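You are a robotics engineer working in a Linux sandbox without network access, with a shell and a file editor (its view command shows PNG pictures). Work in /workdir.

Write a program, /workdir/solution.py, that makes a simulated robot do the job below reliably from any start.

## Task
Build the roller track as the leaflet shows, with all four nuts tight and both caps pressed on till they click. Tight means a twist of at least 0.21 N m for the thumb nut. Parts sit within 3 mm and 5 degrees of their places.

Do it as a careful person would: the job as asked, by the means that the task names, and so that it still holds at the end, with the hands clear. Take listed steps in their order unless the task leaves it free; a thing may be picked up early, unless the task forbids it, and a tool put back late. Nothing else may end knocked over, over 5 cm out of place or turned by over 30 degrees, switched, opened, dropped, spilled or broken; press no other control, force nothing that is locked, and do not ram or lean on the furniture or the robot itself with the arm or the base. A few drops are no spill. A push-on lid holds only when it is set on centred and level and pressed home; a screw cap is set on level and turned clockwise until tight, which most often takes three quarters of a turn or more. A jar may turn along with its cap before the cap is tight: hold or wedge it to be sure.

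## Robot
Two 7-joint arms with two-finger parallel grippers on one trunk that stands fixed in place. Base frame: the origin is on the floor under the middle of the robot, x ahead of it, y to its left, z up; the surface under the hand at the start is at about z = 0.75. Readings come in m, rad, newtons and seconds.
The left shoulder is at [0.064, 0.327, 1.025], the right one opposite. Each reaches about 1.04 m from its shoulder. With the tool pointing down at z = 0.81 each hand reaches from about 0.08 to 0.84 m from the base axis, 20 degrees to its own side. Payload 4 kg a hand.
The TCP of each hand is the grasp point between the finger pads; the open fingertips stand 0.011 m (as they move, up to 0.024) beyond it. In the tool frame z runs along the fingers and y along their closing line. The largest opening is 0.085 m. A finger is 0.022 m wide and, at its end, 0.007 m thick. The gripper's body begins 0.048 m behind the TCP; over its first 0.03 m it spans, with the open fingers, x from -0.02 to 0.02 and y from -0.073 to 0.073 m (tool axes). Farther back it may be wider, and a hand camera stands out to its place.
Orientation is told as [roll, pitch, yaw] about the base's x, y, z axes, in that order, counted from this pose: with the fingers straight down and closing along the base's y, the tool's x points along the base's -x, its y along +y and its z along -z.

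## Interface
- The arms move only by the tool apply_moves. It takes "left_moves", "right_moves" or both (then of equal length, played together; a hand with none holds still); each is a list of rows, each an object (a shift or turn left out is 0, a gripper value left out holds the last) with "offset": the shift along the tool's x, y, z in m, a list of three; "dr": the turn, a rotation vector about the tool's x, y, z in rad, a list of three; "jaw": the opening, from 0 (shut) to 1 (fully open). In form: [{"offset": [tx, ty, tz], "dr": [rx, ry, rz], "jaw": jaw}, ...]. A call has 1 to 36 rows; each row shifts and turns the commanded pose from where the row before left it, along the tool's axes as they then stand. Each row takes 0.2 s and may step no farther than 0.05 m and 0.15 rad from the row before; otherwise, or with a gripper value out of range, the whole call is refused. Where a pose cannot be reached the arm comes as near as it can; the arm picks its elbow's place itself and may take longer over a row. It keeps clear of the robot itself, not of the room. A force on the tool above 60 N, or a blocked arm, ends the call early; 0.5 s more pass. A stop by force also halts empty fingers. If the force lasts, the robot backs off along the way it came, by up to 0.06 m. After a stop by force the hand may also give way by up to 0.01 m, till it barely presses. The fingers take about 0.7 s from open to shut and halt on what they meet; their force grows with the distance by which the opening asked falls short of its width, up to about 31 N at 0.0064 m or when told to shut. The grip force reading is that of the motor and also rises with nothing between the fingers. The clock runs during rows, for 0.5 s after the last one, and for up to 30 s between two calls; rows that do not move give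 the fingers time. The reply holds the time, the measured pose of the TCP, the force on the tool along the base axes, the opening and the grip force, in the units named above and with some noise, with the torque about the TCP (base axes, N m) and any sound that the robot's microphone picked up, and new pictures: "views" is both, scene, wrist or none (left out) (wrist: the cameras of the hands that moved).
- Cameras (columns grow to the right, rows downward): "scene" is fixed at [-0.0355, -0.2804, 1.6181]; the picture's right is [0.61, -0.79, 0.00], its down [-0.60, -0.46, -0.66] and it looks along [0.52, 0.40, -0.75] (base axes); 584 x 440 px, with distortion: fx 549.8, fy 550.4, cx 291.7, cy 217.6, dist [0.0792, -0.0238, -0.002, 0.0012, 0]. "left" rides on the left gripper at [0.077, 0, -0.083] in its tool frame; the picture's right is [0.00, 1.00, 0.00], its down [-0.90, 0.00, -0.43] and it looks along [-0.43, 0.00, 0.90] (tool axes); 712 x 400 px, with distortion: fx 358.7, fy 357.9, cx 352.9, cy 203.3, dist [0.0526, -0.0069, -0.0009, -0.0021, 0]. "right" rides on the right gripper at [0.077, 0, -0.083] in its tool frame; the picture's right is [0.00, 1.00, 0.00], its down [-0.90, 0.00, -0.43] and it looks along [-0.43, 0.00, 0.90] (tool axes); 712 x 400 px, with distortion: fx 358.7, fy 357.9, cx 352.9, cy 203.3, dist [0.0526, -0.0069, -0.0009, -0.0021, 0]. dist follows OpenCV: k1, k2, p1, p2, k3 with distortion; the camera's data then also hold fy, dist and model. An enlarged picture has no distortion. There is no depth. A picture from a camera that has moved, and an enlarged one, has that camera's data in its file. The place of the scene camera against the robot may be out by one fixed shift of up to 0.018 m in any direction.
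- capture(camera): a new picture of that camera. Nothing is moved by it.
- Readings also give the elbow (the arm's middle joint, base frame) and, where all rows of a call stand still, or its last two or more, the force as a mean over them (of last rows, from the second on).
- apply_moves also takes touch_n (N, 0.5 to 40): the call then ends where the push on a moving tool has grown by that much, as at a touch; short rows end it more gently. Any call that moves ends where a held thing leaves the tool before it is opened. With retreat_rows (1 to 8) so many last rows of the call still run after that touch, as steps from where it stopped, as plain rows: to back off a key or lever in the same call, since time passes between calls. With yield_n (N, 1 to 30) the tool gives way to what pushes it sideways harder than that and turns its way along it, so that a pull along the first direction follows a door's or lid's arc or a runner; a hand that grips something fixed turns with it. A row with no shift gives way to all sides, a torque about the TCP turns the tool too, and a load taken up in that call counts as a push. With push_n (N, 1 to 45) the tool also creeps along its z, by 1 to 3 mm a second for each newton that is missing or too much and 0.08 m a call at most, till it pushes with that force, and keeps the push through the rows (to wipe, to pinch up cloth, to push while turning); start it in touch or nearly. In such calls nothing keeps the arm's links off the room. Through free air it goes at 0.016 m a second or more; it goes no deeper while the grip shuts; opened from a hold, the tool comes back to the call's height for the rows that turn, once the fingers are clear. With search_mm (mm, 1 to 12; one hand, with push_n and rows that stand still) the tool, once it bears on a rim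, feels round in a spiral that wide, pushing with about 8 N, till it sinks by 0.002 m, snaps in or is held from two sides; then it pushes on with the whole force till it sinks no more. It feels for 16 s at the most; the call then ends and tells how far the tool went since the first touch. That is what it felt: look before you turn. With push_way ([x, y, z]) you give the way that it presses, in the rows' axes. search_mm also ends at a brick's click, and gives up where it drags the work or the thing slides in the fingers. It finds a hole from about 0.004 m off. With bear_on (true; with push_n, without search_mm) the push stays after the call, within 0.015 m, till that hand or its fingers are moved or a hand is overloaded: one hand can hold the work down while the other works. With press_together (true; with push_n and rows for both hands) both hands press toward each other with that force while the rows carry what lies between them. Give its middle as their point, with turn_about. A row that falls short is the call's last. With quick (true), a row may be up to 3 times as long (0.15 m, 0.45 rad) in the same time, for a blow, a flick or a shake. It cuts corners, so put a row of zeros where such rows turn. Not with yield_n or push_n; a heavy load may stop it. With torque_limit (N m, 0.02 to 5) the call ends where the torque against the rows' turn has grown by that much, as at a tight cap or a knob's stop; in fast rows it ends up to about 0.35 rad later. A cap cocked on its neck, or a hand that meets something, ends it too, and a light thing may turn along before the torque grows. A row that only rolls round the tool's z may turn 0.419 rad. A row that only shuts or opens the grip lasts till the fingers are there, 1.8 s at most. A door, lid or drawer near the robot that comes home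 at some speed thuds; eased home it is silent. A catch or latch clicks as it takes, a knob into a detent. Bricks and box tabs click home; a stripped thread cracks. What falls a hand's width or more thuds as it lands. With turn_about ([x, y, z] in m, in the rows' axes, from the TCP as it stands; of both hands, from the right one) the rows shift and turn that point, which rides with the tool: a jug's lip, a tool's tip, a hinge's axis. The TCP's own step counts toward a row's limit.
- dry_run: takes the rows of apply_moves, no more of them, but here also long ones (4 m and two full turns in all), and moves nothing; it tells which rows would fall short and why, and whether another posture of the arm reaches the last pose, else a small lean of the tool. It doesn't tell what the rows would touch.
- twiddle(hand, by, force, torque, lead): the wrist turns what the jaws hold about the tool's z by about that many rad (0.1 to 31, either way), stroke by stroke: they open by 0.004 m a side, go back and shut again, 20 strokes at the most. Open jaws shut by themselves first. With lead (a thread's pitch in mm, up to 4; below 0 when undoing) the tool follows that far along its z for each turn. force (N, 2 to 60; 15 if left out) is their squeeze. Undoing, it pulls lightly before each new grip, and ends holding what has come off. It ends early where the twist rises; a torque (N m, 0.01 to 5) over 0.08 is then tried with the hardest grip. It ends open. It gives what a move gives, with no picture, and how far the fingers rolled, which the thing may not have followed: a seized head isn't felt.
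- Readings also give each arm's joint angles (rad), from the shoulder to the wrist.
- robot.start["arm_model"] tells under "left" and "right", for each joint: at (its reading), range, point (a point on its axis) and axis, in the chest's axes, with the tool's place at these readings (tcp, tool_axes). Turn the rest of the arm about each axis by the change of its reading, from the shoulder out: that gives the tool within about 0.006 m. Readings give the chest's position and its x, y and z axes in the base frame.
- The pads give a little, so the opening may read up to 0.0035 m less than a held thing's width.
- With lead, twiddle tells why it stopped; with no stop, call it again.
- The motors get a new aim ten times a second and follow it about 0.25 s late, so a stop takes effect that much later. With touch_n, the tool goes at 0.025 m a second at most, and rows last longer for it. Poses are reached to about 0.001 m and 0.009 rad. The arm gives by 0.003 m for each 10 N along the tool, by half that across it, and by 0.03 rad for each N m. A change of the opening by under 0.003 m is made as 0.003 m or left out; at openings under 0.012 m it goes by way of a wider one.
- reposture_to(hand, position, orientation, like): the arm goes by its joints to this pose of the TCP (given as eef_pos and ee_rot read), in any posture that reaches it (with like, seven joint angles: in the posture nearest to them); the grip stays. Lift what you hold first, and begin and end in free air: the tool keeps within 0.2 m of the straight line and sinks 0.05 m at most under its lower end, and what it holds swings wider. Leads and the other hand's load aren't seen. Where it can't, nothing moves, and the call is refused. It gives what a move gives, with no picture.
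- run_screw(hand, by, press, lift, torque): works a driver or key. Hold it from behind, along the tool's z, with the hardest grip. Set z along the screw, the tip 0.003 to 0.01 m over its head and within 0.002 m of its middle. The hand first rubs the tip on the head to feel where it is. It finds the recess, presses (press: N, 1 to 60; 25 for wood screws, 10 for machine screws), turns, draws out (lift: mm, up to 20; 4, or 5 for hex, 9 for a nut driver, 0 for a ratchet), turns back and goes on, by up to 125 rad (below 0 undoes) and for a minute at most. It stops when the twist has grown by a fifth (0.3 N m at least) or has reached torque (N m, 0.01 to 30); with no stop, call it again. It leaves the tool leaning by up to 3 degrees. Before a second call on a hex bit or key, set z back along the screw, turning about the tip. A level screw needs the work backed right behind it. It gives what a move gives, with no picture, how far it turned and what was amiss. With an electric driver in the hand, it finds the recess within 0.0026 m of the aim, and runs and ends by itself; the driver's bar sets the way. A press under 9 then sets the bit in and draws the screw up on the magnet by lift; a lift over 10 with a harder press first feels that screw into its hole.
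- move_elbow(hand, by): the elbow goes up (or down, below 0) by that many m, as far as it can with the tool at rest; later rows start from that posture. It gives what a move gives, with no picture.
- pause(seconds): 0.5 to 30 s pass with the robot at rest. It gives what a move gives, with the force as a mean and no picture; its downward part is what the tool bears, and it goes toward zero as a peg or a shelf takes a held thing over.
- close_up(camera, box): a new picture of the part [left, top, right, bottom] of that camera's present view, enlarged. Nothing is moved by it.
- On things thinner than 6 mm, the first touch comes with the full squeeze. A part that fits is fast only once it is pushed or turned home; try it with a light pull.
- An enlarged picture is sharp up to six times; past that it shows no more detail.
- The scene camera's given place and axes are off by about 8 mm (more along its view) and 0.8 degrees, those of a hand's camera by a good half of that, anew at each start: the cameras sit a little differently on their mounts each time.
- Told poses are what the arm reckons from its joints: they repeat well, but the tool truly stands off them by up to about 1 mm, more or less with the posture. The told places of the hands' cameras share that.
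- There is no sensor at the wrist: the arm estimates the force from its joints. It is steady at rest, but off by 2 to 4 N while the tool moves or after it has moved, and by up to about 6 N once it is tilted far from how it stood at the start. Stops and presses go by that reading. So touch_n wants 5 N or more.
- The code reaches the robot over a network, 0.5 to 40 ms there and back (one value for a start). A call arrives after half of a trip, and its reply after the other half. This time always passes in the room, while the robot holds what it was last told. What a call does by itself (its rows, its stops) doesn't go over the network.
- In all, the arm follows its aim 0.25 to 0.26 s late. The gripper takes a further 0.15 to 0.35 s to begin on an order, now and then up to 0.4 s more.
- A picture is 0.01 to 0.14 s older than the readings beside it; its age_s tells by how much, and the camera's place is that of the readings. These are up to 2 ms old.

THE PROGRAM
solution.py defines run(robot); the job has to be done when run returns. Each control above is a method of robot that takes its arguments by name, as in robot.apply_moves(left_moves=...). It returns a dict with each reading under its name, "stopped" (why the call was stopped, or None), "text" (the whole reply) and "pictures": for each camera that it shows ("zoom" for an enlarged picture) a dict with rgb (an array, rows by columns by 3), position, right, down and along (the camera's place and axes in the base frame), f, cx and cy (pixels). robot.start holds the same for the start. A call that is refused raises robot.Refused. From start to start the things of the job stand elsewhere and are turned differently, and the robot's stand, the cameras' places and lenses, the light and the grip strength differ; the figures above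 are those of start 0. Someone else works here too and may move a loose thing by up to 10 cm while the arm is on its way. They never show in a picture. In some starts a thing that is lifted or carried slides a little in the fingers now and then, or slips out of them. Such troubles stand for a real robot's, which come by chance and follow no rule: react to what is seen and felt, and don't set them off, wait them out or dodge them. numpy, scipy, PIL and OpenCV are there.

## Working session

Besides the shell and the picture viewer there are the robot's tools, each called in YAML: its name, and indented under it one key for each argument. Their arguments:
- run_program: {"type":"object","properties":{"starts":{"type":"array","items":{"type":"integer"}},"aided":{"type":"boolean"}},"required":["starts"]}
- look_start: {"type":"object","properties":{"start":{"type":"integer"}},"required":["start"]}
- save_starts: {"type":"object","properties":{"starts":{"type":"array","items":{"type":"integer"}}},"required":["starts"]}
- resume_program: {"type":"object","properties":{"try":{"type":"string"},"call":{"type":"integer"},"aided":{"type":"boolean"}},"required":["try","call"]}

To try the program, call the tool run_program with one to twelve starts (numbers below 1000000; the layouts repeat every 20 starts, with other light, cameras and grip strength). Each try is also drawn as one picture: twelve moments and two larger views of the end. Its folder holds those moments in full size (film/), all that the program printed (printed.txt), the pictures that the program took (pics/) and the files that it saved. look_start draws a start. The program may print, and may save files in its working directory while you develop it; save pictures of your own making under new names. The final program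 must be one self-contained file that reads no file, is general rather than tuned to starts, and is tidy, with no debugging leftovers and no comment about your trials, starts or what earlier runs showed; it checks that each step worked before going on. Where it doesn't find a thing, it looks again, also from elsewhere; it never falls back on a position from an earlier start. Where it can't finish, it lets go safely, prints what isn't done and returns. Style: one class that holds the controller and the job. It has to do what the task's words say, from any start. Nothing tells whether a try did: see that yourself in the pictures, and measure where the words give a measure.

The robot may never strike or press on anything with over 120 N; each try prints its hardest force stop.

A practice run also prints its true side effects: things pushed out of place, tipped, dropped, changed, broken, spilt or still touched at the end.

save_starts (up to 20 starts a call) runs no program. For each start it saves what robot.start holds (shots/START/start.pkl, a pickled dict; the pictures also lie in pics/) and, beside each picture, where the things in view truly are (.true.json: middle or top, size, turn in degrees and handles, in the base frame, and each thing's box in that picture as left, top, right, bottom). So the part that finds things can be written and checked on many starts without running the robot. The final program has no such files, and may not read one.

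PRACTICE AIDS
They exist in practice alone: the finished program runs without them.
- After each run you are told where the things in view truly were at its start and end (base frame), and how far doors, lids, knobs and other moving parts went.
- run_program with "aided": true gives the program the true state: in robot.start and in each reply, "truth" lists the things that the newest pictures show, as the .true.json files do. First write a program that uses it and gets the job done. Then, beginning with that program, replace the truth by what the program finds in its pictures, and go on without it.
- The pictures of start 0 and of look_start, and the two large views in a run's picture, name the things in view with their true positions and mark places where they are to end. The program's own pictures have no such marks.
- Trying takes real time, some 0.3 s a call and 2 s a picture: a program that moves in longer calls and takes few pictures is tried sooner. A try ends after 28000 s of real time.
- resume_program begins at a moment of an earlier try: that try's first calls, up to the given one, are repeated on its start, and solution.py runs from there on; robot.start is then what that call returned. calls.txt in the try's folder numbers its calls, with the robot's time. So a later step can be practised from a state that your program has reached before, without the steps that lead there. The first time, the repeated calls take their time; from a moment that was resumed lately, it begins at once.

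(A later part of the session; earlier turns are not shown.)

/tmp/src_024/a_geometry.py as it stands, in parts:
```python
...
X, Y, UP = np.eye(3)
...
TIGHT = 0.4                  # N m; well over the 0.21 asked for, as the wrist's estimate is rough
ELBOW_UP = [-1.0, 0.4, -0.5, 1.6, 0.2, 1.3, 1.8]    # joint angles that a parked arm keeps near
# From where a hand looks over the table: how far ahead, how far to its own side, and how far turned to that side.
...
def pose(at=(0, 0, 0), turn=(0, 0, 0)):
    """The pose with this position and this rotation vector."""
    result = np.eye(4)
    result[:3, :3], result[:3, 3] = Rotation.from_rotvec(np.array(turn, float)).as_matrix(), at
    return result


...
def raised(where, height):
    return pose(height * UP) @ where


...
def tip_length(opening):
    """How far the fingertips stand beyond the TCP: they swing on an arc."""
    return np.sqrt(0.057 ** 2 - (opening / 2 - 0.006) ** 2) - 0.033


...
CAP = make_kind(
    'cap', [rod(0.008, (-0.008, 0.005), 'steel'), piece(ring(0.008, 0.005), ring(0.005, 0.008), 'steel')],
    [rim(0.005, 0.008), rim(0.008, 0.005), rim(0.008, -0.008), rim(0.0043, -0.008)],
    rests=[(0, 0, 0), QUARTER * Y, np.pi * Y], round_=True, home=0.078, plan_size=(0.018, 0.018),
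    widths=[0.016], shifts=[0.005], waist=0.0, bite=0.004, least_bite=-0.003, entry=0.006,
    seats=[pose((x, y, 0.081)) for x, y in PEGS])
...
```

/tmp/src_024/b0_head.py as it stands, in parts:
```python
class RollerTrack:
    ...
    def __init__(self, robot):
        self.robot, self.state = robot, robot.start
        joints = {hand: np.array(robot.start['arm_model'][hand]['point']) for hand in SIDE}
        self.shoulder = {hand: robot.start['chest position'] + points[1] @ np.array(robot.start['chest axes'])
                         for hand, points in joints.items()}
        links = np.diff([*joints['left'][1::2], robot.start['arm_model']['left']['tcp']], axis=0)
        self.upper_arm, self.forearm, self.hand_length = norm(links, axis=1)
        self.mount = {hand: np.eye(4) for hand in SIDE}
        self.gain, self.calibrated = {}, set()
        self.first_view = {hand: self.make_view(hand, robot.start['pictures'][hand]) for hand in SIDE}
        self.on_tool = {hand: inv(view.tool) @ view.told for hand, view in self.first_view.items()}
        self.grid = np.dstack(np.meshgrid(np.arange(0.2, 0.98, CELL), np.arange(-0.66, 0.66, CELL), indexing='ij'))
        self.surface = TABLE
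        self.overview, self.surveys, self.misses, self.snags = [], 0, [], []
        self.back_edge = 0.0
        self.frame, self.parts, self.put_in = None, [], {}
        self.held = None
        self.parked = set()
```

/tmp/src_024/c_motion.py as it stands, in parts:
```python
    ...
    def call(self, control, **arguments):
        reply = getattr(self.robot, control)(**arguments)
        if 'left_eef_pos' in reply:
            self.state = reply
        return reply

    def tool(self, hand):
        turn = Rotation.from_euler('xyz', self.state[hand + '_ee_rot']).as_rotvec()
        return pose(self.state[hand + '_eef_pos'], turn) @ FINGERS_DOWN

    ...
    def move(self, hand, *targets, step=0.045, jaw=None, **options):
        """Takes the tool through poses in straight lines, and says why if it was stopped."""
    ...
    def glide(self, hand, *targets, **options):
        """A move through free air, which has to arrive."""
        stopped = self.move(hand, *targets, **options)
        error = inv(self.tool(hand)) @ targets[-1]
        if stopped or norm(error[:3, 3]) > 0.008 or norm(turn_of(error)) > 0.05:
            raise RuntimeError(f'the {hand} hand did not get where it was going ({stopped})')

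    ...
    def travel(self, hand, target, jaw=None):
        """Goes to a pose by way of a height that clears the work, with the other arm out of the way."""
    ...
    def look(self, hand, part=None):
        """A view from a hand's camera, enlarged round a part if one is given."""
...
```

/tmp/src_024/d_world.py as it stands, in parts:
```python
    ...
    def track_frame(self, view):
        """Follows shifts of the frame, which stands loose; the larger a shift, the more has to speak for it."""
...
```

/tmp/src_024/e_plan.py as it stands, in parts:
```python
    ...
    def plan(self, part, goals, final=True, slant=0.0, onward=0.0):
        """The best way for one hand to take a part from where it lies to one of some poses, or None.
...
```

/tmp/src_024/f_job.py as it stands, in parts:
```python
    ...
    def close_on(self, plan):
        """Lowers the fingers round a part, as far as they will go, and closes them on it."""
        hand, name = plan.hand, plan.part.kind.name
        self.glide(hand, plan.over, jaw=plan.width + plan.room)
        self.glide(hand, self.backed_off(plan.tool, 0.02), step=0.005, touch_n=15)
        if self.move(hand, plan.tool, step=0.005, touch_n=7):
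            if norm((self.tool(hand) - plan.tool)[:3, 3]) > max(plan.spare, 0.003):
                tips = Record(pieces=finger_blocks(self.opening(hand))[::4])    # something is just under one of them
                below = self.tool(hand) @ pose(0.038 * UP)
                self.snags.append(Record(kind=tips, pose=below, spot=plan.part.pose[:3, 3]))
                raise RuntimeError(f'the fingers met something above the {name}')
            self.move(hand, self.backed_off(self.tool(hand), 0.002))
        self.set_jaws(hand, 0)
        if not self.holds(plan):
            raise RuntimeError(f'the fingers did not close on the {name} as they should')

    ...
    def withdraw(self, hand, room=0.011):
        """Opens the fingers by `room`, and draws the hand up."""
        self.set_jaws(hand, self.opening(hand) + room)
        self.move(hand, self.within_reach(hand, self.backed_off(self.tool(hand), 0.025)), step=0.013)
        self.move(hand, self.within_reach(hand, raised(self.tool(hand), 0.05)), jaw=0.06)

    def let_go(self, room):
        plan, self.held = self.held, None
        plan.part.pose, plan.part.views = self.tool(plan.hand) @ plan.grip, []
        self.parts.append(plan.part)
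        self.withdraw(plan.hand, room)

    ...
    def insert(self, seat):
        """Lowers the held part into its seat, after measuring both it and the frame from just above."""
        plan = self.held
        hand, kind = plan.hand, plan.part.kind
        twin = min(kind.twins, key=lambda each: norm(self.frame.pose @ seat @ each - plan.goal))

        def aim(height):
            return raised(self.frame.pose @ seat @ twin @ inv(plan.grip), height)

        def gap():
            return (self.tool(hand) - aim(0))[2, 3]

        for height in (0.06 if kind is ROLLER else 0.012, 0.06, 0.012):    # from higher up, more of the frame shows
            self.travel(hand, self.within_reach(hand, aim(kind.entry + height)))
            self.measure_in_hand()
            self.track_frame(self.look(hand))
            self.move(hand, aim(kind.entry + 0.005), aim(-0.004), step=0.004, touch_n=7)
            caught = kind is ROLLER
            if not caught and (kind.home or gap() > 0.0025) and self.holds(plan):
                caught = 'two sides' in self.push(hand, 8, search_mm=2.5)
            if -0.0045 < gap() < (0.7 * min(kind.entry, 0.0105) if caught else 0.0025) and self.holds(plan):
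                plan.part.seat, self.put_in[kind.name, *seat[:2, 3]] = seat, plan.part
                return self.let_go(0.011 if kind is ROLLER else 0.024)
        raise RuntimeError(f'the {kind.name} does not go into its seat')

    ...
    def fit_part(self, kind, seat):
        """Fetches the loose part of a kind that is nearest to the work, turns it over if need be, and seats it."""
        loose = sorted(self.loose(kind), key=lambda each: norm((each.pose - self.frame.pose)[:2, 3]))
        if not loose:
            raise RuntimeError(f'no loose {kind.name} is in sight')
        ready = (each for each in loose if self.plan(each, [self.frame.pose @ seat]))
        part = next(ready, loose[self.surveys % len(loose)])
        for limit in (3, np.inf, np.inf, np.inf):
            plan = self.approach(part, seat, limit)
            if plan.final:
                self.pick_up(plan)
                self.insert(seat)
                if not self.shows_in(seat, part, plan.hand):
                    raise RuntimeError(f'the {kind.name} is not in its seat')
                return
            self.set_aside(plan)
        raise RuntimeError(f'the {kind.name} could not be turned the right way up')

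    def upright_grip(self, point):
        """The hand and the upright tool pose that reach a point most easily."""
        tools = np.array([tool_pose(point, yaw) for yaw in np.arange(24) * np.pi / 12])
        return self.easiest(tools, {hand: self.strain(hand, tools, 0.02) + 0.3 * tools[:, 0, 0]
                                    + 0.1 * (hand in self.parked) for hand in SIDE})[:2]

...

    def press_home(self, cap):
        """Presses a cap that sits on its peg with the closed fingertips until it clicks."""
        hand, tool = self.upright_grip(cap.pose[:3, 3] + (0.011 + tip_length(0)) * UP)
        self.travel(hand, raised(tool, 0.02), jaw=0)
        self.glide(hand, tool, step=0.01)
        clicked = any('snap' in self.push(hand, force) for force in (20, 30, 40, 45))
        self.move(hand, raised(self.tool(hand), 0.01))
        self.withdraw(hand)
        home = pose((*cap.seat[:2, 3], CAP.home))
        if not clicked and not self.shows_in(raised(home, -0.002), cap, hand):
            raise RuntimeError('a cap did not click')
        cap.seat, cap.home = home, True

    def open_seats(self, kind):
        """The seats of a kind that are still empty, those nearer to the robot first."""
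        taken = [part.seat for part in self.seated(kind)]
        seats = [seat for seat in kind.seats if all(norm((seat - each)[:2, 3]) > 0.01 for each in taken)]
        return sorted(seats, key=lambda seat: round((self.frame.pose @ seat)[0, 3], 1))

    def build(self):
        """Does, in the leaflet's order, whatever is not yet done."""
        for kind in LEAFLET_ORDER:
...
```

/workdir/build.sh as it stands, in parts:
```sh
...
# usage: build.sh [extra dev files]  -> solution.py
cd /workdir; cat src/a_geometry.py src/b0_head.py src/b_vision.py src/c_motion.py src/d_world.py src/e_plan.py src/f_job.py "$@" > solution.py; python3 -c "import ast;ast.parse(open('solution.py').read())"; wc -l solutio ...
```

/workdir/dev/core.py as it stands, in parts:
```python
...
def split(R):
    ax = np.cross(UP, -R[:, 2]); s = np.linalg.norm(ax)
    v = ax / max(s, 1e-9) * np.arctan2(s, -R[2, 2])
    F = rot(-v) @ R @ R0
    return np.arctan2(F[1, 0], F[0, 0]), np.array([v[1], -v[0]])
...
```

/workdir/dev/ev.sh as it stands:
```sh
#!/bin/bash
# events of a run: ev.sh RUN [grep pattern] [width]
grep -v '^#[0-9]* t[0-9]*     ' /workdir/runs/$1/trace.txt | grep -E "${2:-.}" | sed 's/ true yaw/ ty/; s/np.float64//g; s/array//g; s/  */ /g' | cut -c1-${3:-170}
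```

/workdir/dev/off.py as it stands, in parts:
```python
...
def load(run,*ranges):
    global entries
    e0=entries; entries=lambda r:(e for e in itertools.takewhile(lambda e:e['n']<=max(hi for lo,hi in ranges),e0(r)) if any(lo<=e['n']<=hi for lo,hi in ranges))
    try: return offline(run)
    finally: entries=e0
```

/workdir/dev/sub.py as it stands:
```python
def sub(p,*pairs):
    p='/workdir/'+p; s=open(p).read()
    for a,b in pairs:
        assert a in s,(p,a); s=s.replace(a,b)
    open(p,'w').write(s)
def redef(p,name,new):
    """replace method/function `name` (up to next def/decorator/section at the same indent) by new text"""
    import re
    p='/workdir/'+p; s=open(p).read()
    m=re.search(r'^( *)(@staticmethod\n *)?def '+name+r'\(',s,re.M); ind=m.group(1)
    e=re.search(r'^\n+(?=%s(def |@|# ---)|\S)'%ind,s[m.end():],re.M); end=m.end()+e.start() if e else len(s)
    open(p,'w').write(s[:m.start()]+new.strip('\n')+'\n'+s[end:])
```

```bash
cd /workdir; dev/ev.sh 024_start139 'identify.*cap|TROUBLE|onward.*inf.*\(.left|plandrag' 150 | sed -n '3,70p'; echo;  grep -E "^#(46[0-9]|50[0-9]) t[0-9]*     " runs/024_start139/trace.txt | cut -c1-220;  grep "'onward': \[.*\.[0-9][0-9][0-9]" runs/024_start139/trace.txt | sed -E 's/\{.*\}//; s/np.float64//g; s/array//g; s/  */ /g' | cut -c1-200
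```

```text
#462 t1502 identify sup 0.77 [0.56 0.61 0.74 0.86] cap [ 0.5924 -0.3482 0.761 ] z[-0. -0. -1.] x[0.601 0.8 ] 
#466 t1513 TROUBLE the fingers did not close on the cap as they should
#497 t1561 plan cap {'final': False, 'slant': 0, 'onward': [(5.881558448354622), inf, inf, inf, inf, inf, (4.84429102046961), (4.845123754847895), (5.
#500 t1589 identify sup 0.83 [0.69 0.64 0.85 0.85] cap [ 0.5896 -0.3493 0.7612] z[-0. -0. -1.] x[0.218 0.976] 
#500 t1589 plan cap {'final': False, 'slant': 0, 'onward': [(5.881336224581106), inf, inf, inf, inf, inf, (4.763260155782316), (4.7640928901606), (5.9
#504 t1604 TROUBLE the fingers did not close on the cap as they should
#535 t1643 plan cap {'final': False, 'slant': 0, 'onward': [(5.880669117515316), inf, inf, inf, inf, inf, (4.835784075704515), (4.836616810082799), (5
#538 t1672 identify sup 0.88 [0.77 0.72 0.86 0.86] cap [ 0.5903 -0.3545 0.761 ] z[-0. -0. -1.] x[0.325 0.946] 
#538 t1672 plan cap {'final': False, 'slant': 0, 'onward': [(5.880727105598089), inf, inf, inf, inf, inf, (4.760281265734107), (4.761114000112391), (5
#542 t1686 TROUBLE the fingers did not close on the cap as they should
#573 t1728 plan cap {'final': False, 'slant': 0, 'onward': [(5.881500979796794), inf, inf, inf, inf, inf, (4.8505486970501845), (4.851381431428469), (
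#576 t1757 identify sup 0.90 [0.78 0.78 0.86 0.85] cap [ 0.5914 -0.3604 0.7609] z[-0. -0. -1.] x[0.214 0.977] 
#576 t1757 plan cap {'final': False, 'slant': 0, 'onward': [(5.881695554808022), inf, inf, inf, inf, inf, (4.757401723536562), (4.758234457914847), (5
#580 t1772 TROUBLE the fingers did not close on the cap as they should
#611 t1812 plan cap {'final': False, 'slant': 0, 'onward': [(5.881170661308232), inf, inf, inf, inf, inf, (4.844526103256511), (4.845358837634795), (5
#614 t1839 identify sup 0.91 [0.79 0.79 0.88 0.86] cap [ 0.5909 -0.3667 0.7613] z[-0. -0. -1.] x[0.273 0.962] 
#614 t1839 plan cap {'final': False, 'slant': 0, 'onward': [(5.881156945730792), inf, inf, inf, inf, inf, (4.753638652204054), (4.754471386582338), (5
#618 t1853 TROUBLE the fingers did not close on the cap as they should
#649 t1895 plan cap {'final': False, 'slant': 0, 'onward': [(5.881023871897568), inf, inf, inf, inf, inf, (4.835412553983474), (4.836245288361759), (5
#652 t1921 identify sup 0.89 [0.78 0.76 0.87 0.85] cap [ 0.5921 -0.3728 0.7607] z[-0. -0. -1.] x[0.435 0.9 ] 
#652 t1921 plan cap {'final': False, 'slant': 0, 'onward': [(5.881052114709818), inf, inf, inf, inf, inf, (4.752665403333583), (4.753498137711867), (5
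#656 t1936 TROUBLE the fingers did not close on the cap as they should
#687 t1976 plan cap {'final': False, 'slant': 0, 'onward': [(5.88121964658998), inf, inf, inf, inf, inf, (4.849044349422972), (4.849877083801255), (5.
#690 t2004 identify sup 0.94 [0.85 0.86 0.86 0.84] cap [ 0.5937 -0.3783 0.7611] z[-0. -0. -1.] x[0.339 0.941] 
#690 t2004 plan cap {'final': False, 'slant': 0, 'onward': [(5.8809683057169195), inf, inf, inf, inf, inf, (4.746497075088865), (4.747329809467149), (
#694 t2019 TROUBLE the fingers did not close on the cap as they should
#725 t2062 plan cap {'final': False, 'slant': 0, 'onward': [(5.880735712312025), inf, inf, inf, inf, inf, (4.84476634780245), (4.845599082180733), (5.
#728 t2092 identify sup 0.92 [0.84 0.83 0.84 0.85] cap [ 0.5948 -0.384 0.7614] z[-0. -0. -1.] x[0.1 0.995] 
#728 t2092 plan cap {'final': False, 'slant': 0, 'onward': [(5.880735712312025), inf, inf, inf, inf, inf, (4.739759706346069), (4.7405924407243525), (
#732 t2105 TROUBLE the fingers did not close on the cap as they should
#763 t2148 plan cap {'final': False, 'slant': 0, 'onward': [(5.880441044590875), inf, inf, inf, inf, inf, (4.836129280346212), (4.836962014724495), (5
#766 t2173 identify sup 0.88 [0.82 0.71 0.83 0.85] cap [ 0.596 -0.3899 0.7609] z[-0. -0. -1.] x[0.602 0.799] 
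#766 t2173 plan cap {'final': False, 'slant': 0, 'onward': [(5.8804797050156505), inf, inf, inf, inf, inf, (4.7420169503001315), (4.742849684678415), 
#770 t2187 TROUBLE the fingers did not close on the cap as they should
#801 t2228 plan cap {'final': False, 'slant': 0, 'onward': [(5.8935087415621465), inf, inf, inf, inf, inf, (4.85493255382079), (4.855700361677179), (5
#804 t2256 identify sup 0.94 [0.85 0.87 0.87 0.84] cap [ 0.5948 -0.3994 0.7616] z[ 0. -0. -1.] x[-0.001 1. ] 
#804 t2256 plan cap {'final': False, 'slant': 0, 'onward': [(5.893508790634544), inf, inf, inf, inf, inf, (4.741027003003262), (4.7396010741271635), (
#808 t2270 TROUBLE the fingers did not close on the cap as they should
#839 t2309 plan cap {'final': False, 'slant': 0, 'onward': [(5.881352290005321), inf, inf, inf, inf, inf, (4.845057309781254), (4.845890044159538), (5
#842 t2335 identify sup 0.93 [0.83 0.85 0.84 0.85] cap [ 0.5972 -0.4048 0.7606] z[ 0. -0. -1.] x[-0.192 0.981] 
#842 t2335 plan cap {'final': False, 'slant': 0, 'onward': [(5.881087323652966), inf, inf, inf, inf, inf, (4.74192437423555), (4.740377867533077), (5.
#846 t2349 TROUBLE the fingers did not close on the cap as they should
#877 t2388 plan cap {'final': False, 'slant': 0, 'onward': [(5.894426016584225), inf, inf, inf, inf, inf, (4.841354914015769), (4.842122721872158), (5
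#880 t2416 identify sup 0.95 [0.87 0.88 0.87 0.84] cap [ 0.5969 -0.4128 0.7606] z[ 0. -0. -1.] x[-0.354 0.935] 
#885 t2440 identify sup 0.67 [0.53 0.41 0.73 0.75] cap [ 0.5971 -0.4133 0.7557] z[-0. 0. -1.] x[ 0.244 -0.97 ] 
#897 t2468 identify sup 0.95 [0.9] cap [ 0.5423 -0.1675 0.7678] z[-1. 0.03 0. ] x[-0. 0.] 
#902 t2484 identify sup 0.92 [0.84 0.79] cap [ 0.5398 -0.1673 0.7652] z[-1. 0.03 0. ] x[-0. 0.] 
#906 t2492 TROUBLE the fingers did not close on the cap as they should

#460 t1500     apply r [ 0.5976 -0.3304  0.9133] [0.   1.05 1.36] F [-1.0, 0.0, -2.2] Mz 0.13 w 0.046 q [ 0.7  1.1  0.7  1.   0.3  1.6 -2.1] 
#461 t1502     apply r [ 0.5962 -0.3311  0.8354] [0.   1.05 1.37] F [-0.3, -0.6, -0.6] Mz 0.08 w 0.046 q [ 0.7  1.3  0.6  1.   0.3  1.5 -2.1] 
#463 t1508     apply r [ 0.6004 -0.33    0.8368] [-0.    1.04  1.18] F [-2.1, -1.5, -2.1] Mz 0.22 w 0.0268 q [ 0.6  1.3  0.6  0.8  0.2  1.8 -2.2] 
#464 t1510     apply r [ 0.5994 -0.3293  0.7959] [0.   1.05 1.19] F [-0.2, -1.6, -1.0] Mz 0.2 w 0.0268 q [ 0.6  1.4  0.6  0.7  0.2  1.7 -2.2] 
#465 t1512     apply r [ 0.6003 -0.3286  0.7774] [0.   1.04 1.19] F [-1.1, -1.2, -1.7] Mz 0.29 w 0.0268 q [ 0.5  1.5  0.6  0.7  0.2  1.7 -2.2] 
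#466 t1513     apply r [ 0.6    -0.3291  0.7773] [0.01 1.04 1.19] F [-1.2, -1.3, -1.5] Mz 0.2 w 0.0 q [ 0.5  1.4  0.6  0.7  0.2  1.7 -2.2] 
#467 t1515     pause r [ 0.6    -0.329   0.7774] [0.   1.04 1.19] F [-1.2, -1.3, -1.5] Mz 0.21 w 0.0 q [ 0.5  1.4  0.6  0.7  0.2  1.7 -2.2] 
#468 t1516     apply r [ 0.5999 -0.329   0.7774] [0.   1.04 1.19] F [-1.3, -1.3, -1.5] Mz 0.21 w 0.0108 q [ 0.5  1.4  0.6  0.7  0.2  1.7 -2.2] 
#469 t1517     apply r [ 0.5999 -0.3283  0.8023] [0.01 1.04 1.19] F [-1.2, -1.6, -1.5] Mz 0.13 w 0.0108 q [ 0.6  1.4  0.6  0.7  0.2  1.7 -2.2] 
#501 t1598     apply l [ 0.589  -0.3296  0.839 ] [-0.    0.87  1.61] F [-3.8, -1.6, -3.6] Mz 0.41 w 0.0272 q [ 0.4  1.3 -0.8  0.8  0.1  0.6  1. ] 
#502 t1601     apply l [ 0.5893 -0.3298  0.7986] [-0.    0.87  1.62] F [-5.3, 1.0, -3.1] Mz 0.72 w 0.0272 q [ 0.4  1.4 -0.8  0.8  0.1  0.5  1. ] 
#503 t1602     apply l [ 0.5887 -0.3298  0.7799] [0.01 0.87 1.62] F [-3.8, -1.0, -0.7] Mz 0.41 w 0.0272 q [ 0.4  1.4 -0.8  0.8  0.1  0.5  1.1] 
#504 t1604     apply l [ 0.589  -0.3295  0.7794] [0.01 0.87 1.62] F [-3.1, -1.4, -2.7] Mz 0.32 w 0.0 q [ 0.4  1.4 -0.8  0.8  0.1  0.5  1.1] 
#505 t1605     pause r [ 0.3402 -0.4797  1.0304] [ 0.    0.   -1.57] F [0.1, -1.0, 1.3] Mz 0.0 w 0.0851 q [-1.   0.1 -0.5  1.8  0.   1.2  2. ] 
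#506 t1606     apply l [ 0.5891 -0.3295  0.7796] [0.01 0.87 1.62] F [-3.2, -1.8, -2.8] Mz 0.35 w 0.0108 q [ 0.4  1.4 -0.8  0.8  0.1  0.5  1.1] 
#507 t1607     apply l [ 0.5887 -0.3297  0.8042] [0.01 0.87 1.62] F [-2.2, 0.3, -4.4] Mz 0.15 w 0.0108 q [ 0.4  1.4 -0.8  0.8  0.1  0.5  1. ] 
#508 t1609     apply l [ 0.5889 -0.3293  0.8545] [0.   0.87 1.62] F [-4.0, 0.6, -2.5] Mz 0.38 w 0.0604 q [ 0.4  1.3 -0.8  0.8  0.1  0.6  1. ] 
#509 t1610     apply l [ 0.5874 -0.3299  0.9824] [0.01 0.87 1.62] F [-2.0, 0.1, -5.4] Mz 0.1 w 0.0604 q [ 0.5  1.1 -0.8  0.7  0.1  0.8  0.9] 
#459 t1488 plan cap 0.3s ('right', 10.76, 'pick', ([ 78., -59., 12.]), 'place', ([-180., 0., 30.]), 'grip', ([-3.5, -0. , 25.5]), 0.011)
#462 t1502 plan cap 0.2s ('right', 10.46, 'pick', ([ 68., -56., 22.]), 'place', ([-180., 0., 30.]), 'grip', ([-3.5, 0. , 25.5]), 0.011)
#497 t1561 plan cap 0.3s ('left', 10.54, 'pick', ([ 99., -49., -7.]), 'place', ([ 0., 0., -40.]), 'grip', ([-1.2, -0. , 26.6]), 0.011)
#500 t1589 plan cap 0.3s ('left', 10.48, 'pick', ([ 92., -50., -2.]), 'place', ([ 0., 0., -40.]), 'grip', ([-1.2, -0. , 26.6]), 0.011)
#535 t1643 plan cap 0.3s ('left', 10.53, 'pick', ([101., -49., -10.]), 'place', ([ 0., -0., -40.]), 'grip', ([-1.2, 0. , 26.6]), 0.011)
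#538 t1672 plan cap 0.3s ('left', 10.49, 'pick', ([101., -49., -10.]), 'place', ([ 0., 0., -40.]), 'grip', ([-1.2, 0. , 26.6]), 0.011)
#573 t1728 plan cap 0.3s ('left', 10.55, 'pick', ([ 95., -50., -4.]), 'place', ([ 0., -0., -40.]), 'grip', ([-1.2, 0. , 26.6]), 0.011)
#576 t1757 plan cap 0.3s ('left', 10.48, 'pick', ([ 93., -50., -2.]), 'place', ([ 0., -0., -40.]), 'grip', ([-1.2, 0. , 26.6]), 0.011)
#611 t1812 plan cap 0.3s ('left', 10.55, 'pick', ([104., -49., -12.]), 'place', ([ 0., 0., -40.]), 'grip', ([-1.2, 0. , 26.6]), 0.011)
#614 t1839 plan cap 0.3s ('left', 10.49, 'pick', ([104., -48., -12.]), 'place', ([ 0., 0., -40.]), 'grip', ([-1.2, -0. , 26.6]), 0.011)
#649 t1895 plan cap 0.2s ('left', 10.56, 'pick', ([ 93., -50., -2.]), 'place', ([ 0., -0., -40.]), 'grip', ([-1.2, 0. , 26.6]), 0.011)
#652 t1921 plan cap 0.3s ('left', 10.48, 'pick', ([ 94., -50., -4.]), 'place', ([ 0., 0., -40.]), 'grip', ([-1.2, 0. , 26.6]), 0.011)
#687 t1976 plan cap 0.4s ('left', 10.56, 'pick', ([ 99., -49., -8.]), 'place', ([ 0., -0., -40.]), 'grip', ([-1.2, 0. , 26.6]), 0.011)
#690 t2004 plan cap 0.3s ('left', 10.48, 'pick', ([100., -49., -9.]), 'place', ([ 0., 0., -40.]), 'grip', ([-1.2, -0. , 26.6]), 0.011)
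#725 t2062 plan cap 0.3s ('left', 10.56, 'pick', ([104., -48., -12.]), 'place', ([ 0., 0., -40.]), 'grip', ([-1.2, -0. , 26.6]), 0.011)
#728 t2092 plan cap 0.3s ('left', 10.48, 'pick', ([ 99., -49., -8.]), 'place', ([ 0., 0., -40.]), 'grip', ([-1.2, 0. , 26.6]), 0.011)
#763 t2148 plan cap 0.3s ('left', 10.61, 'pick', ([ 96., -50., -5.]), 'place', ([ 0., -0., -40.]), 'grip', ([-1.2, 0. , 26.6]), 0.011)
#766 t2173 plan cap 0.3s ('left', 10.48, 'pick', ([ 98., -50., -7.]), 'place', ([ 0., -0., -40.]), 'grip', ([-1.2, -0. , 26.6]), 0.011)
#801 t2228 plan cap 0.3s ('left', 10.58, 'pick', ([105., -48., -13.]), 'place', ([ 0., 0., -40.]), 'grip', ([-1.2, 0. , 26.6]), 0.011)
#804 t2256 plan cap 0.3s ('left', 10.49, 'pick', ([105., -48., -13.]), 'place', ([ 0., 0., -40.]), 'grip', ([-1.2, 0. , 26.6]), 0.011)
#839 t2309 plan cap 0.3s ('left', 10.57, 'pick', ([104., -48., -12.]), 'place', ([ 0., -0., -40.]), 'grip', ([-1.2, -0. , 26.6]), 0.011)
#842 t2335 plan cap 0.3s ('left', 10.5, 'pick', ([101., -49., -10.]), 'place', ([ 0., -0., -40.]), 'grip', ([-1.2, 0. , 26.6]), 0.011)
#877 t2388 plan cap 0.3s ('left', 10.58, 'pick', ([106., -48., -14.]), 'place', ([ 0., 0., -40.]), 'grip', ([-1.2, 0. , 26.6]), 0.011)
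#880 t2416 plan cap 0.4s ('right', 10.72, 'pick', ([ 66., -55., 25.]), 'place', ([-180., 0., 30.]), 'grip', ([-3.5, -0. , 25.5]), 0.011)
#885 t2440 plan cap 0.3s ('right', 10.42, 'pick', ([ 74., -58., 16.]), 'place', ([-180., 0., 30.]), 'grip', ([-3.5, -0. , 25.5]), 0.011)
```

```bash
cd /workdir; grep -E "^#(88[5-9]|89[0-9]|90[0-7]) " runs/024_start139/trace.txt | grep -v None | sed -E 's/\{.*\}//; s/np.float64//g; s/array//g; s/  */ /g' | cut -c1-200 | tail -32
python3 - <<'E'
import json,collections
lv=collections.Counter()
for s in range(20):
    import glob
    T={}
    for f in glob.glob(f'/workdir/shots/{s}/pics/*.true.json'):
        for t in json.load(open(f))['things']: T[t['name'],tuple(t['centre'])]=t
    print(s,[(t['name'][:3],t['centre'],t.get('tilt')) for t in T.values() if t['name'] in('peg cap',)], [(t['centre'][2],t.get('tilt')) for t in T.values() if t['name'] in('thumb nut','end stop')])
print({k[0] for k in T})
E
```

```text
#885 t2440 plan cap 0.3s ('left', 4.97, 'pick', ([ 0., 0., -40.]), 'place', ([-165., 13., -48.]), 'grip', ([-1.2, -0. , 26.6]), 0.011)
#885 t2440 plan cap 0.3s ('left', 4.97, 'pick', ([ 30., 20., -35.]), 'place', ([-165., 13., -48.]), 'grip', ([-1.2, -0. , 26.6]), 0.011)
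#885 t2440 plan cap 0.3s ('right', 5.69, 'pick', ([ 60., 26., -15.]), 'place', ([-45., 42., 42.]), 'grip', ([-3.5, 0. , 25.5]), 0.011)
#885 t2440 plan cap 0.3s ('right', 5.68, 'pick', ([90., 30., -0.]), 'place', ([-45., 42., 42.]), 'grip', ([-3.5, 0. , 25.5]), 0.011)
#885 t2440 plan cap 0.3s ('right', 5.69, 'pick', ([120., 26., 15.]), 'place', ([-45., 42., 42.]), 'grip', ([-3.5, -0. , 25.5]), 0.011)
#885 t2440 plan cap 0.3s ('right', 5.71, 'pick', ([150., 15., 26.]), 'place', ([-45., 42., 42.]), 'grip', ([-3.5, -0. , 25.5]), 0.011)
#885 t2440 plan cap 0.3s ('right', 10.42, 'pick', ([ 74., -58., 16.]), 'place', ([-180., 0., 30.]), 'grip', ([-3.5, -0. , 25.5]), 0.011)
#886 t2449 apply r [ 0.6022 -0.3932 0.8324] [0.01 1.04 1.3 ] F [-1.2, -0.2, -1.5] Mz 0.41 w 0.0272 q [ 0.4 1.2 0.2 1. 0.6 1.6 -2.3] 
#887 t2451 apply r [ 0.6028 -0.3945 0.7906] [0.01 1.05 1.3 ] F [-0.9, -0.5, -1.5] Mz 0.38 w 0.0272 q [ 0.4 1.3 0.2 1. 0.6 1.6 -2.3] 
#888 t2453 apply r [ 0.6028 -0.3935 0.7716] [-0.01 1.05 1.28] F [-0.9, -0.7, -0.8] Mz 0.28 w 0.0272 q [ 0.4 1.3 0.2 1. 0.6 1.5 -2.4] 
#889 t2454 apply r [ 0.6028 -0.3934 0.7719] [-0.01 1.05 1.28] F [-0.9, -0.5, -0.1] Mz 0.27 w 0.0156 q [ 0.4 1.3 0.2 1. 0.6 1.5 -2.4] 
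#890 t2455 apply r [ 0.6027 -0.3933 0.7922] [-0.01 1.05 1.28] F [-0.6, -0.7, -1.9] Mz 0.16 w 0.0156 q [ 0.4 1.3 0.2 1. 0.6 1.5 -2.4] 
#891 t2461 apply r [ 0.5548 -0.1716 0.9139] [-0. -0.52 -3.14] F [0.0, -2.4, 0.7] Mz -0.14 w 0.0156 q [ 0.1 1.1 -0.5 0.7 0.2 1.9 -0.4] 
#892 t2462 apply r [ 0.5548 -0.1708 0.8061] [-0. -0.52 -3.14] F [0.3, -2.6, -0.5] Mz -0.23 w 0.0156 q [ 0.1 1.2 -0.5 0.8 0.3 1.7 -0.4] 
#893 t2464 apply r [ 0.5551 -0.171 0.7878] [-0. -0.52 -3.14] F [-0.2, -2.2, -0.9] Mz -0.15 w 0.0156 q [ 0.1 1.2 -0.5 0.8 0.3 1.6 -0.4] stopped in row 10 (right hand): the force on the tool changed by 
#894 t2466 apply r [ 0.5551 -0.171 0.7878] [-0. -0.52 -3.14] F [-0.1, -2.2, -1.1] Mz -0.15 w 0.0264 q [ 0.1 1.2 -0.5 0.8 0.3 1.6 -0.4] 
#895 t2466 apply r [ 0.5553 -0.1713 0.813 ] [-0. -0.52 -3.14] F [-0.3, -1.9, -1.5] Mz -0.18 w 0.0264 q [ 0.1 1.2 -0.5 0.8 0.3 1.7 -0.4] 
#896 t2468 apply r [ 0.5551 -0.1709 0.8624] [ 0.01 -0.52 3.14] F [0.3, -2.8, -1.2] Mz -0.2 w 0.0604 q [ 0.1 1.1 -0.5 0.8 0.2 1.8 -0.4] 
#897 t2468 identify sup 0.95 [0.9] cap [ 0.5423 -0.1675 0.7678] z[-1. 0.03 0. ] x[-0. 0.] 
#897 t2468 plan cap 0.2s ('left', 5.27, 'pick', ([171., 9., -51.]), 'place', ([-89., -40., -1.]), 'grip', ([-6.7, 0. , 25.6]), 0.011)
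#898 t2470 apply r [ 0.5546 -0.1721 0.9837] [-0.04 -0.36 3.14] F [-0.7, -1.3, -1.5] Mz -0.16 w 0.0604 q [ 0. 0.9 -0.6 0.9 0.2 1.8 -0.5] 
#899 t2478 repos r [ 0.3398 -0.4802 1.0296] [-0. 0. -1.57] F [-0.4, -1.7, 1.4] Mz -0.07 w 0.0604 q [-1.1 0.1 -0.6 1.8 0. 1.2 2. ] 
#900 t2483 apply l [ 0.5274 -0.1873 0.9144] [-0.4 0.84 2.81] F [-4.1, 1.5, 1.4] Mz -0.37 w 0.046 q [ 1.2 0.9 0.1 1.2 1. 1.1 -1.6] 
#901 t2484 apply l [ 0.5262 -0.1881 0.8453] [-0.4 0.83 2.82] F [-3.8, 3.0, 2.0] Mz -0.58 w 0.046 q [ 1.2 1. 0.1 1.2 1. 1. -1.7] 
#902 t2484 identify sup 0.92 [0.84 0.79] cap [ 0.5398 -0.1673 0.7652] z[-1. 0.03 0. ] x[-0. 0.] 
#902 t2484 plan cap 0.3s ('left', 5.9, 'pick', ([171., 9., -51.]), 'place', ([-104., -39., 10.]), 'grip', ([-8.1, -0. , 26.8]), 0.005)
#903 t2487 apply l [ 0.5228 -0.1894 0.8464] [-0.39 0.84 2.82] F [-4.2, 3.9, 2.4] Mz -0.69 w 0.0213 q [ 1.2 1. 0.1 1.2 1. 1. -1.7] 
#904 t2490 apply l [ 0.5246 -0.1785 0.807 ] [-0.4 0.84 2.81] F [-1.8, 3.1, 2.0] Mz -0.41 w 0.0213 q [ 1.3 1.1 0.1 1.3 1. 0.9 -1.8] 
#905 t2491 apply l [ 0.5245 -0.1728 0.7873] [-0.39 0.83 2.82] F [-3.4, 0.8, 0.9] Mz -0.27 w 0.0213 q [ 1.3 1.1 0.2 1.3 1.1 0.9 -1.8] 
#906 t2492 apply l [ 0.5236 -0.1734 0.7887] [-0.39 0.83 2.82] F [-5.0, 0.2, 2.4] Mz -0.31 w 0.0 q [ 1.3 1.1 0.2 1.3 1.1 0.9 -1.8] 
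#906 t2492 TROUBLE the fingers did not close on the cap as they should
#907 t2494 pause r [ 0.34 -0.4802 1.0296] [-0. 0. -1.57] F [0.3, -1.8, 1.4] Mz 0.0 w 0.0604 q [-1.1 0.1 -0.6 1.8 0. 1.2 2. ] 
0 [('peg', [0.657, -0.069, 0.758], 0), ('peg', [0.551, -0.252, 0.766], 0)] [(0.773, 0), (0.766, 0), (0.762, 48), (0.766, 0), (0.758, 0)]
1 [('peg', [0.538, -0.161, 0.766], 0), ('peg', [0.381, -0.296, 0.766], 0)] [(0.77, 4), (0.766, 0), (0.766, 0), (0.766, 0), (0.758, 0)]
2 [('peg', [0.702, -0.288, 0.766], 0), ('peg', [0.688, -0.432, 0.758], 0)] [(0.773, 0), (0.766, 0), (0.766, 0), (0.758, 0), (0.758, 0)]
3 [('peg', [0.481, -0.236, 0.766], 0), ('peg', [0.79, -0.328, 0.758], 0)] [(0.773, 0), (0.766, 0), (0.758, 0), (0.766, 0), (0.766, 0)]
4 [('peg', [0.726, -0.338, 0.766], 0), ('peg', [0.643, -0.414, 0.766], 0)] [(0.773, 0), (0.758, 0), (0.766, 0), (0.766, 0), (0.766, 0)]
5 [('peg', [0.509, -0.09, 0.766], 0), ('peg', [0.453, -0.191, 0.766], 0)] [(0.771, 7), (0.766, 0), (0.766, 0), (0.766, 0)]
6 [('peg', [0.551, -0.246, 0.766], 0), ('peg', [0.741, -0.374, 0.766], 0)] [(0.773, 0), (0.766, 0), (0.766, 0), (0.766, 0), (0.758, 0)]
7 [('peg', [0.657, -0.207, 0.758], 0), ('peg', [0.441, -0.366, 0.766], 0)] [(0.773, 0), (0.766, 0), (0.761, 42), (0.758, 0), (0.766, 0)]
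8 [('peg', [0.436, -0.286, 0.766], 0), ('peg', [0.631, -0.318, 0.758], 0)] [(0.773, 0), (0.766, 0), (0.766, 0), (0.758, 0), (0.766, 0)]
9 [('peg', [0.492, -0.149, 0.766], 0), ('peg', [0.48, -0.341, 0.758], 0)] [(0.76, 90), (0.766, 0), (0.766, 0), (0.766, 0), (0.766, 0)]
10 [('peg', [0.517, -0.16, 0.766], 0), ('peg', [0.655, -0.208, 0.766], 0)] [(0.773, 0), (0.766, 0), (0.766, 0), (0.766, 0), (0.758, 0)]
11 [('peg', [0.509, -0.373, 0.766], 0), ('peg', [0.358, -0.417, 0.766], 0)] [(0.773, 0), (0.766, 0), (0.766, 0), (0.766, 0), (0.758, 0)]
12 [('peg', [0.582, -0.217, 0.766], 0), ('peg', [0.458, -0.381, 0.766], 0)] [(0.773, 0), (0.766, 0), (0.766, 0), (0.766, 0), (0.759, 12)]
13 [('peg', [0.415, -0.205, 0.766], 0), ('peg', [0.356, -0.359, 0.766], 0)] [(0.765, 0), (0.766, 0), (0.766, 0), (0.766, 0), (0.758, 0)]
14 [('peg', [0.521, -0.07, 0.766], 0), ('peg', [0.42, -0.252, 0.766], 0)] [(0.773, 0), (0.766, 0), (0.759, 11), (0.758, 0), (0.766, 0)]
15 [('peg', [0.659, -0.217, 0.766], 0), ('peg', [0.577, -0.382, 0.766], 0)] [(0.773, 0), (0.766, 0), (0.766, 0), (0.758, 0), (0.766, 0)]
16 [('peg', [0.581, -0.293, 0.766], 0), ('peg', [0.428, -0.438, 0.758], 0)] [(0.773, 0), (0.766, 0), (0.766, 0), (0.766, 0), (0.766, 0)]
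17 [('peg', [0.539, -0.214, 0.766], 0), ('peg', [0.489, -0.322, 0.766], 0)] [(0.773, 0), (0.758, 0), (0.758, 0), (0.758, 0), (0.766, 0)]
18 [('peg', [0.745, -0.069, 0.758], 0), ('peg', [0.412, -0.338, 0.758], 0)] [(0.773, 0), (0.766, 0), (0.766, 0), (0.759, 12), (0.759, 12)]
19 [('peg', [0.692, -0.201, 0.766], 0), ('peg', [0.593, -0.351, 0.758], 180)] [(0.773, 0), (0.758, 0), (0.766, 0), (0.766, 0), (0.766, 0)]
{'guide rail', 'track frame', 'steel roller', 'thumb nut', 'peg cap', 'end stop'}
```

```bash
cd /workdir; cat > dev/press.py <<'E'

np.set_printoptions(precision=4, suppress=True, linewidth=200)
class P(RollerTrack):
    def __init__(s, robot): s.robot, s.state, s.parked = robot, robot.start, set()
    def call(s, c, **k):
        r = super().call(c, **k); h = 'right'
        extra = ' | '.join(l for l in r['text'].split('\n') if not l.startswith(('left_', 'right_', 'time', 'chest')) and 'joints allow' not in l)
        print({a: b for a, b in k.items() if a in ('push_n', 'yield_n')}, np.array(r[h + '_eef_pos']), np.round(r[h + '_ee_rot'], 3), r[h + '_force'], r[h + '_moment'], extra[:120]); return r
    def shove(s, force, shift=(0, 0, 0), **o):
        R = s.tool('right')[:3, :3]
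        return s.call('apply_moves', right_moves=[{'offset': (np.array(shift) @ R).tolist()}] + [{}] * 7, push_n=force, push_way=(-UP @ R).tolist(), **o)['text']
    def side(s): return np.array(s.state['right_force']) * [1, 1, 0]
def run(robot):
    p = P(robot)
    EXP
E
mk(){ cat src/a_geometry.py src/b0_head.py src/b_vision.py src/c_motion.py > solution.py; python3 - "$1" <<'E' >> solution.py
import sys; print(open('/workdir/dev/press.py').read().replace('EXP',sys.argv[1]))
E
}; declare -f mk > dev/mk.sh
mk "for f in (10, 15, 20, 20, 25, 25, 30, 30, 35, 35, 40, 40, 45, 45):
        if 'snap' in p.shove(f, 0.0003 * p.side()): break
    for i in range(4): p.call('apply_moves', right_moves=[{'offset': [0, 0, -0.01]}, {}, {}])
    p.call('apply_moves', right_moves=[{'offset': [0, 0, -0.03]}, {}, {}])"; tail -8 solution.py
```

```text
    def side(s): return np.array(s.state['right_force']) * [1, 1, 0]
def run(robot):
    p = P(robot)
    for f in (10, 15, 20, 20, 25, 25, 30, 30, 35, 35, 40, 40, 45, 45):
        if 'snap' in p.shove(f, 0.0003 * p.side()): break
    for i in range(4): p.call('apply_moves', right_moves=[{'offset': [0, 0, -0.01]}, {}, {}])
    p.call('apply_moves', right_moves=[{'offset': [0, 0, -0.03]}, {}, {}])
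```

resume_program:
  try: "024_start135"
  call: 472

```text
start 135: the program ran to its end; ended at 1526 s after 10 calls; force stops 0; side effects: none; picture: runs/025_start135/film.png
truly, at the start (base frame, m): track frame middle [0.61, -0.025, 0.797], turned -90.0 degrees; steel roller middle [0.42, 0.275, 0.774], turned 0.0 degrees; steel roller middle [0.474, 0.275, 0.774], turned 0.0 degrees; steel roller middle [0.528, 0.275, 0.774], turned 0.0 degrees; steel roller middle [0.582, 0.275, 0.774], turned 0.0 degrees; steel roller middle [0.636, 0.275, 0.774], turned 0.0 degrees; steel roller middle [0.69, 0.275, 0.774], turned 0.0 degrees; guide rail middle [0.47, -0.02, 0.765], turned -90.0 degrees; guide rail middle [0.417, -0.011, 0.765], turned -90.0 degrees; end stop middle [0.719, -0.342, 0.773], turned 151.0 degrees; thumb nut middle [0.607, -0.266, 0.766], turned -142.0 degrees; thumb nut middle [0.404, -0.284, 0.766], turned 162.0 degrees; peg cap middle [0.659, -0.217, 0.766], turned -16.0 degrees; thumb nut middle [0.758, -0.244, 0.758], turned 101.0 degrees; thumb nut middle [0.445, -0.411, 0.766], turned -99.0 degrees; peg cap middle [0.577, -0.382, 0.766], turned 100.0 degrees
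truly, at the end (base frame, m): track frame middle [0.61, -0.025, 0.797], turned -90.0 degrees; steel roller middle [0.61, 0.116, 0.792], turned -90.0 degrees; steel roller middle [0.61, 0.065, 0.792], turned -91.0 degrees; steel roller middle [0.61, 0.015, 0.792], turned -90.0 degrees; steel roller middle [0.608, -0.084, 0.792], turned -90.0 degrees; steel roller middle [0.609, -0.134, 0.792], turned -90.0 degrees; steel roller middle [0.61, -0.034, 0.792], turned -90.0 degrees; guide rail middle [0.526, -0.01, 0.805], turned -90.0 degrees; guide rail middle [0.696, -0.01, 0.805], turned -90.0 degrees; end stop middle [0.611, -0.177, 0.813], turned 90.0 degrees; thumb nut middle [0.525, -0.11, 0.82], turned 112.0 degrees; thumb nut middle [0.695, -0.11, 0.82], turned 176.0 degrees; peg cap middle [0.565, -0.178, 0.836], turned 75.0 degrees; thumb nut middle [0.525, 0.09, 0.82], turned 82.0 degrees; thumb nut middle [0.695, 0.09, 0.82], turned 38.0 degrees; peg cap middle [0.655, -0.178, 0.836], turned 170.0 degrees
{'push_n': 10} [ 0.6561 -0.1754  0.8691] [ 0.004  0.    -1.049] [-1.8, -2.0, 9.3] [0.31, 0.06, 0.08] 
{'push_n': 15} [ 0.6562 -0.1755  0.8689] [ 0.005  0.    -1.049] [-4.4, -1.8, 16.3] [0.26, 0.13, 0.05] 
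{'push_n': 20} [ 0.6562 -0.1755  0.8687] [ 0.012 -0.002 -1.049] [-3.5, -1.1, 20.1] [0.22, 0.11, -0.01] 
{'push_n': 20} [ 0.656  -0.1756  0.8688] [ 0.014 -0.004 -1.049] [-1.3, -1.7, 20.1] [0.19, 0.25, 0.09] 
{'push_n': 25} [ 0.6555 -0.1756  0.8677] [ 0.016 -0.004 -1.049] [-2.2, -2.0, 24.8] [0.25, 0.23, -0.03] heard: snap
{} [ 0.6555 -0.1756  0.8679] [ 0.011 -0.003 -1.049] [1.6, -0.3, 11.2] [0.18, 0.01, 0.09] 
{} [ 0.6525 -0.1782  0.8689] [-0.004 -0.002 -1.049] [0.4, -0.9, -0.6] [0.11, 0.17, 0.01] 
{} [ 0.6524 -0.1779  0.8788] [-0.004 -0.002 -1.049] [1.1, -0.6, -0.9] [0.05, 0.22, -0.01] 
{} [ 0.6522 -0.178   0.8886] [-0.004 -0.002 -1.049] [0.9, -1.8, -0.3] [-0.04, 0.34, 0.2] 
{} [ 0.6522 -0.1779  0.9194] [-0.004 -0.002 -1.049] [0.5, -1.7, -0.2] [0.24, 0.06, 0.09]
```

```bash
cd /workdir; python3 - <<'E'
exec(open('/workdir/dev/sub.py').read())
sub('src/b0_head.py', ("        self.held = None\n", "        self.held, self.clicks = None, 0\n"))
sub('src/c_motion.py', ("""            self.state = reply
        return reply""", """            self.state = reply
        self.clicks += 'snap' in reply['text']
        return reply"""))
redef('src/c_motion.py', 'push', '''
    def push(self, hand, force, shift=(0, 0, 0), **options):
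        """Presses straight down with a force, after a shift of the arm's aim, and gives the reply's text."""
        offset, way = (np.array([shift, -UP]) @ self.tool(hand)[:3, :3]).tolist()
        rows = [{'offset': offset}] + [{}] * 7
        return self.call('apply_moves', **{hand + '_moves': rows}, push_n=force, push_way=way, **options)['text']
''')
redef('src/f_job.py', 'press_home', '''
    def press_home(self, cap):
        """Presses a cap that sits on its peg with the closed fingertips, harder and harder, until it clicks.

        The arm bends aside as it presses, which would jam the cap on the peg, so it gives way to the side force.
        """
        hand, tool = self.upright_grip(cap.pose[:3, 3] + (0.011 + tip_length(0)) * UP)
        self.travel(hand, raised(tool, 0.02), jaw=0)
        self.glide(hand, tool, step=0.01)
        clicks, unloaded = self.clicks, np.array(self.state[hand + '_force'])
        for force in [*range(12, 45, 3), 45, 45, 45]:
            side_force = (self.state[hand + '_force'] - unloaded) * [1, 1, 0]
            self.push(hand, force, GIVE * np.clip(side_force, -5, 5))
            if self.clicks > clicks:
                break
        self.move(hand, raised(self.tool(hand), 0.04), step=0.01)
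        self.withdraw(hand)
        if self.clicks == clicks:
            raise RuntimeError('a cap did not click')
        cap.seat, cap.home = pose((*cap.seat[:2, 3], CAP.home)), True
''')
sub('src/a_geometry.py', ("ELBOW_UP =", "GIVE = 0.0003                # m that a pressing hand shifts its aim for each newton of side force\nELBOW_UP ="))
sub('src/f_job.py',
 ("""        if self.move(hand, plan.tool, step=0.005, touch_n=7):
            if norm((self.tool(hand) - plan.tool)[:3, 3]) > max(plan.spare, 0.003):""",
  """        deeper = 0 if plan.final else max(0, 0.005 - plan.spare)    # a shallow grip is made as deep as the table lets it
        if self.move(hand, plan.tool, plan.tool @ pose(deeper * UP), step=0.005, touch_n=7):
            if (self.tool(hand) - plan.tool)[2, 3] > max(plan.spare, 0.003):"""),
 ("(3, np.inf, np.inf, np.inf)", "(3, 3, np.inf, np.inf)"),
 ("""            self.track_frame(self.look(hand))
            self.move(hand, aim(kind.entry + 0.005)""", """            self.track_frame(self.look(hand))
            clicks = self.clicks
            self.move(hand, aim(kind.entry + 0.005)"""),
 ("""                return self.let_go(0.011""", """                plan.part.home = kind is CAP and self.clicks > clicks
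                return self.let_go(0.011"""))
E
cat dev/drops.py; grep -n "home" src/*.py | grep -v "^src/a_"; awk 'length>120' src/*.py
```

```text
import os
START = int(os.getcwd().split('start')[-1].split('_')[0]) if 'start' in os.getcwd() else -1
RNG = np.random.default_rng(START + 1)
CHANCE = {'roller': .08, 'guide rail': .72, 'thumb nut': .35, 'end stop': .6, 'cap': .4}
class Dev(Dev):
    arm = False; drops = 0
    def pick_up(s, plan):
        super().pick_up(plan); k = plan.part.kind.name
        s.count = getattr(s, 'count', {}); s.arm = RNG.random() < CHANCE[k] and s.count.get(k, 0) < 4 and plan.final
        if s.arm: s.count[k] = s.count.get(k, 0) + 1
    def call(s, control, **k):
        if s.arm and control == 'apply_moves' and s.held:
            s.arm = False; h = s.held.hand; rows = k[h + '_moves']; n = min(len(rows) - 1, int(RNG.integers(0, 5)))
            rows[n]['jaw'] = (s.opening(h) + .012) / FULL_OPENING; k[h + '_moves'] = rows[:n + 4]
            super().call(control, **k); s.set_jaws(h, 0)
            raise RuntimeError(f'INJECTED drop of {s.held.part.kind.name} row {n}')
        return super().call(control, **k)
    def screw_down(s, nut): nut.home = True
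    def report(s, t):
        s.p('TROUBLE', t)
        if 'INJECTED' not in str(t): print(f'{s.state["time"]:.0f} {t}'[:70])
    def survey(s):
        super().survey()
        s.p('loose', [(p.kind.name[-4:], p.pose[:3, 3].round(3).tolist(), p.pose[2, :3].round(2).tolist()) for p in s.parts if p.seat is None and (abs(p.pose[2, :3] - p.kind.rests[0][2, :3]).max() > .1 and p.kind is not ROLLER or p.pose[2, 3] > .79 + .03 * (p.kind is ROLLER))])
PATIENCE = 9
src/d_world.py:51:            fastened = part.home or part.turned > 3
src/d_world.py:157:            part = Record(kind=kind, pose=guess, seat=None, home=False, turned=0.0, views=self.best_views(guess[:3, 3]))
src/f_job.py:142:            if not caught and (kind.home or gap() > 0.0025) and self.holds(plan):
src/f_job.py:146:                plan.part.home = kind is CAP and self.clicks > clicks
src/f_job.py:234:        home = pose((*nut.seat[:2, 3], NUT.home))
src/f_job.py:235:        low = self.shows_in(home, nut, hand)
src/f_job.py:242:        nut.seat, nut.home = home, True
src/f_job.py:244:    def press_home(self, cap):
src/f_job.py:262:        cap.seat, cap.home = pose((*cap.seat[:2, 3], CAP.home)), True
src/f_job.py:278:                if kind.home and not part.home:
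src/f_job.py:279:                    fasten = self.screw_down if kind is NUT else self.press_home
src/f_job.py:308:            progress = sum(1 + part.home for part in self.seated())
src/f_job.py:315:            missing = len(kind.seats) - sum(part.home or not kind.home for part in self.seated(kind))
        deeper = 0 if plan.final else max(0, 0.005 - plan.spare)    # a shallow grip is made as deep as the table lets it
```

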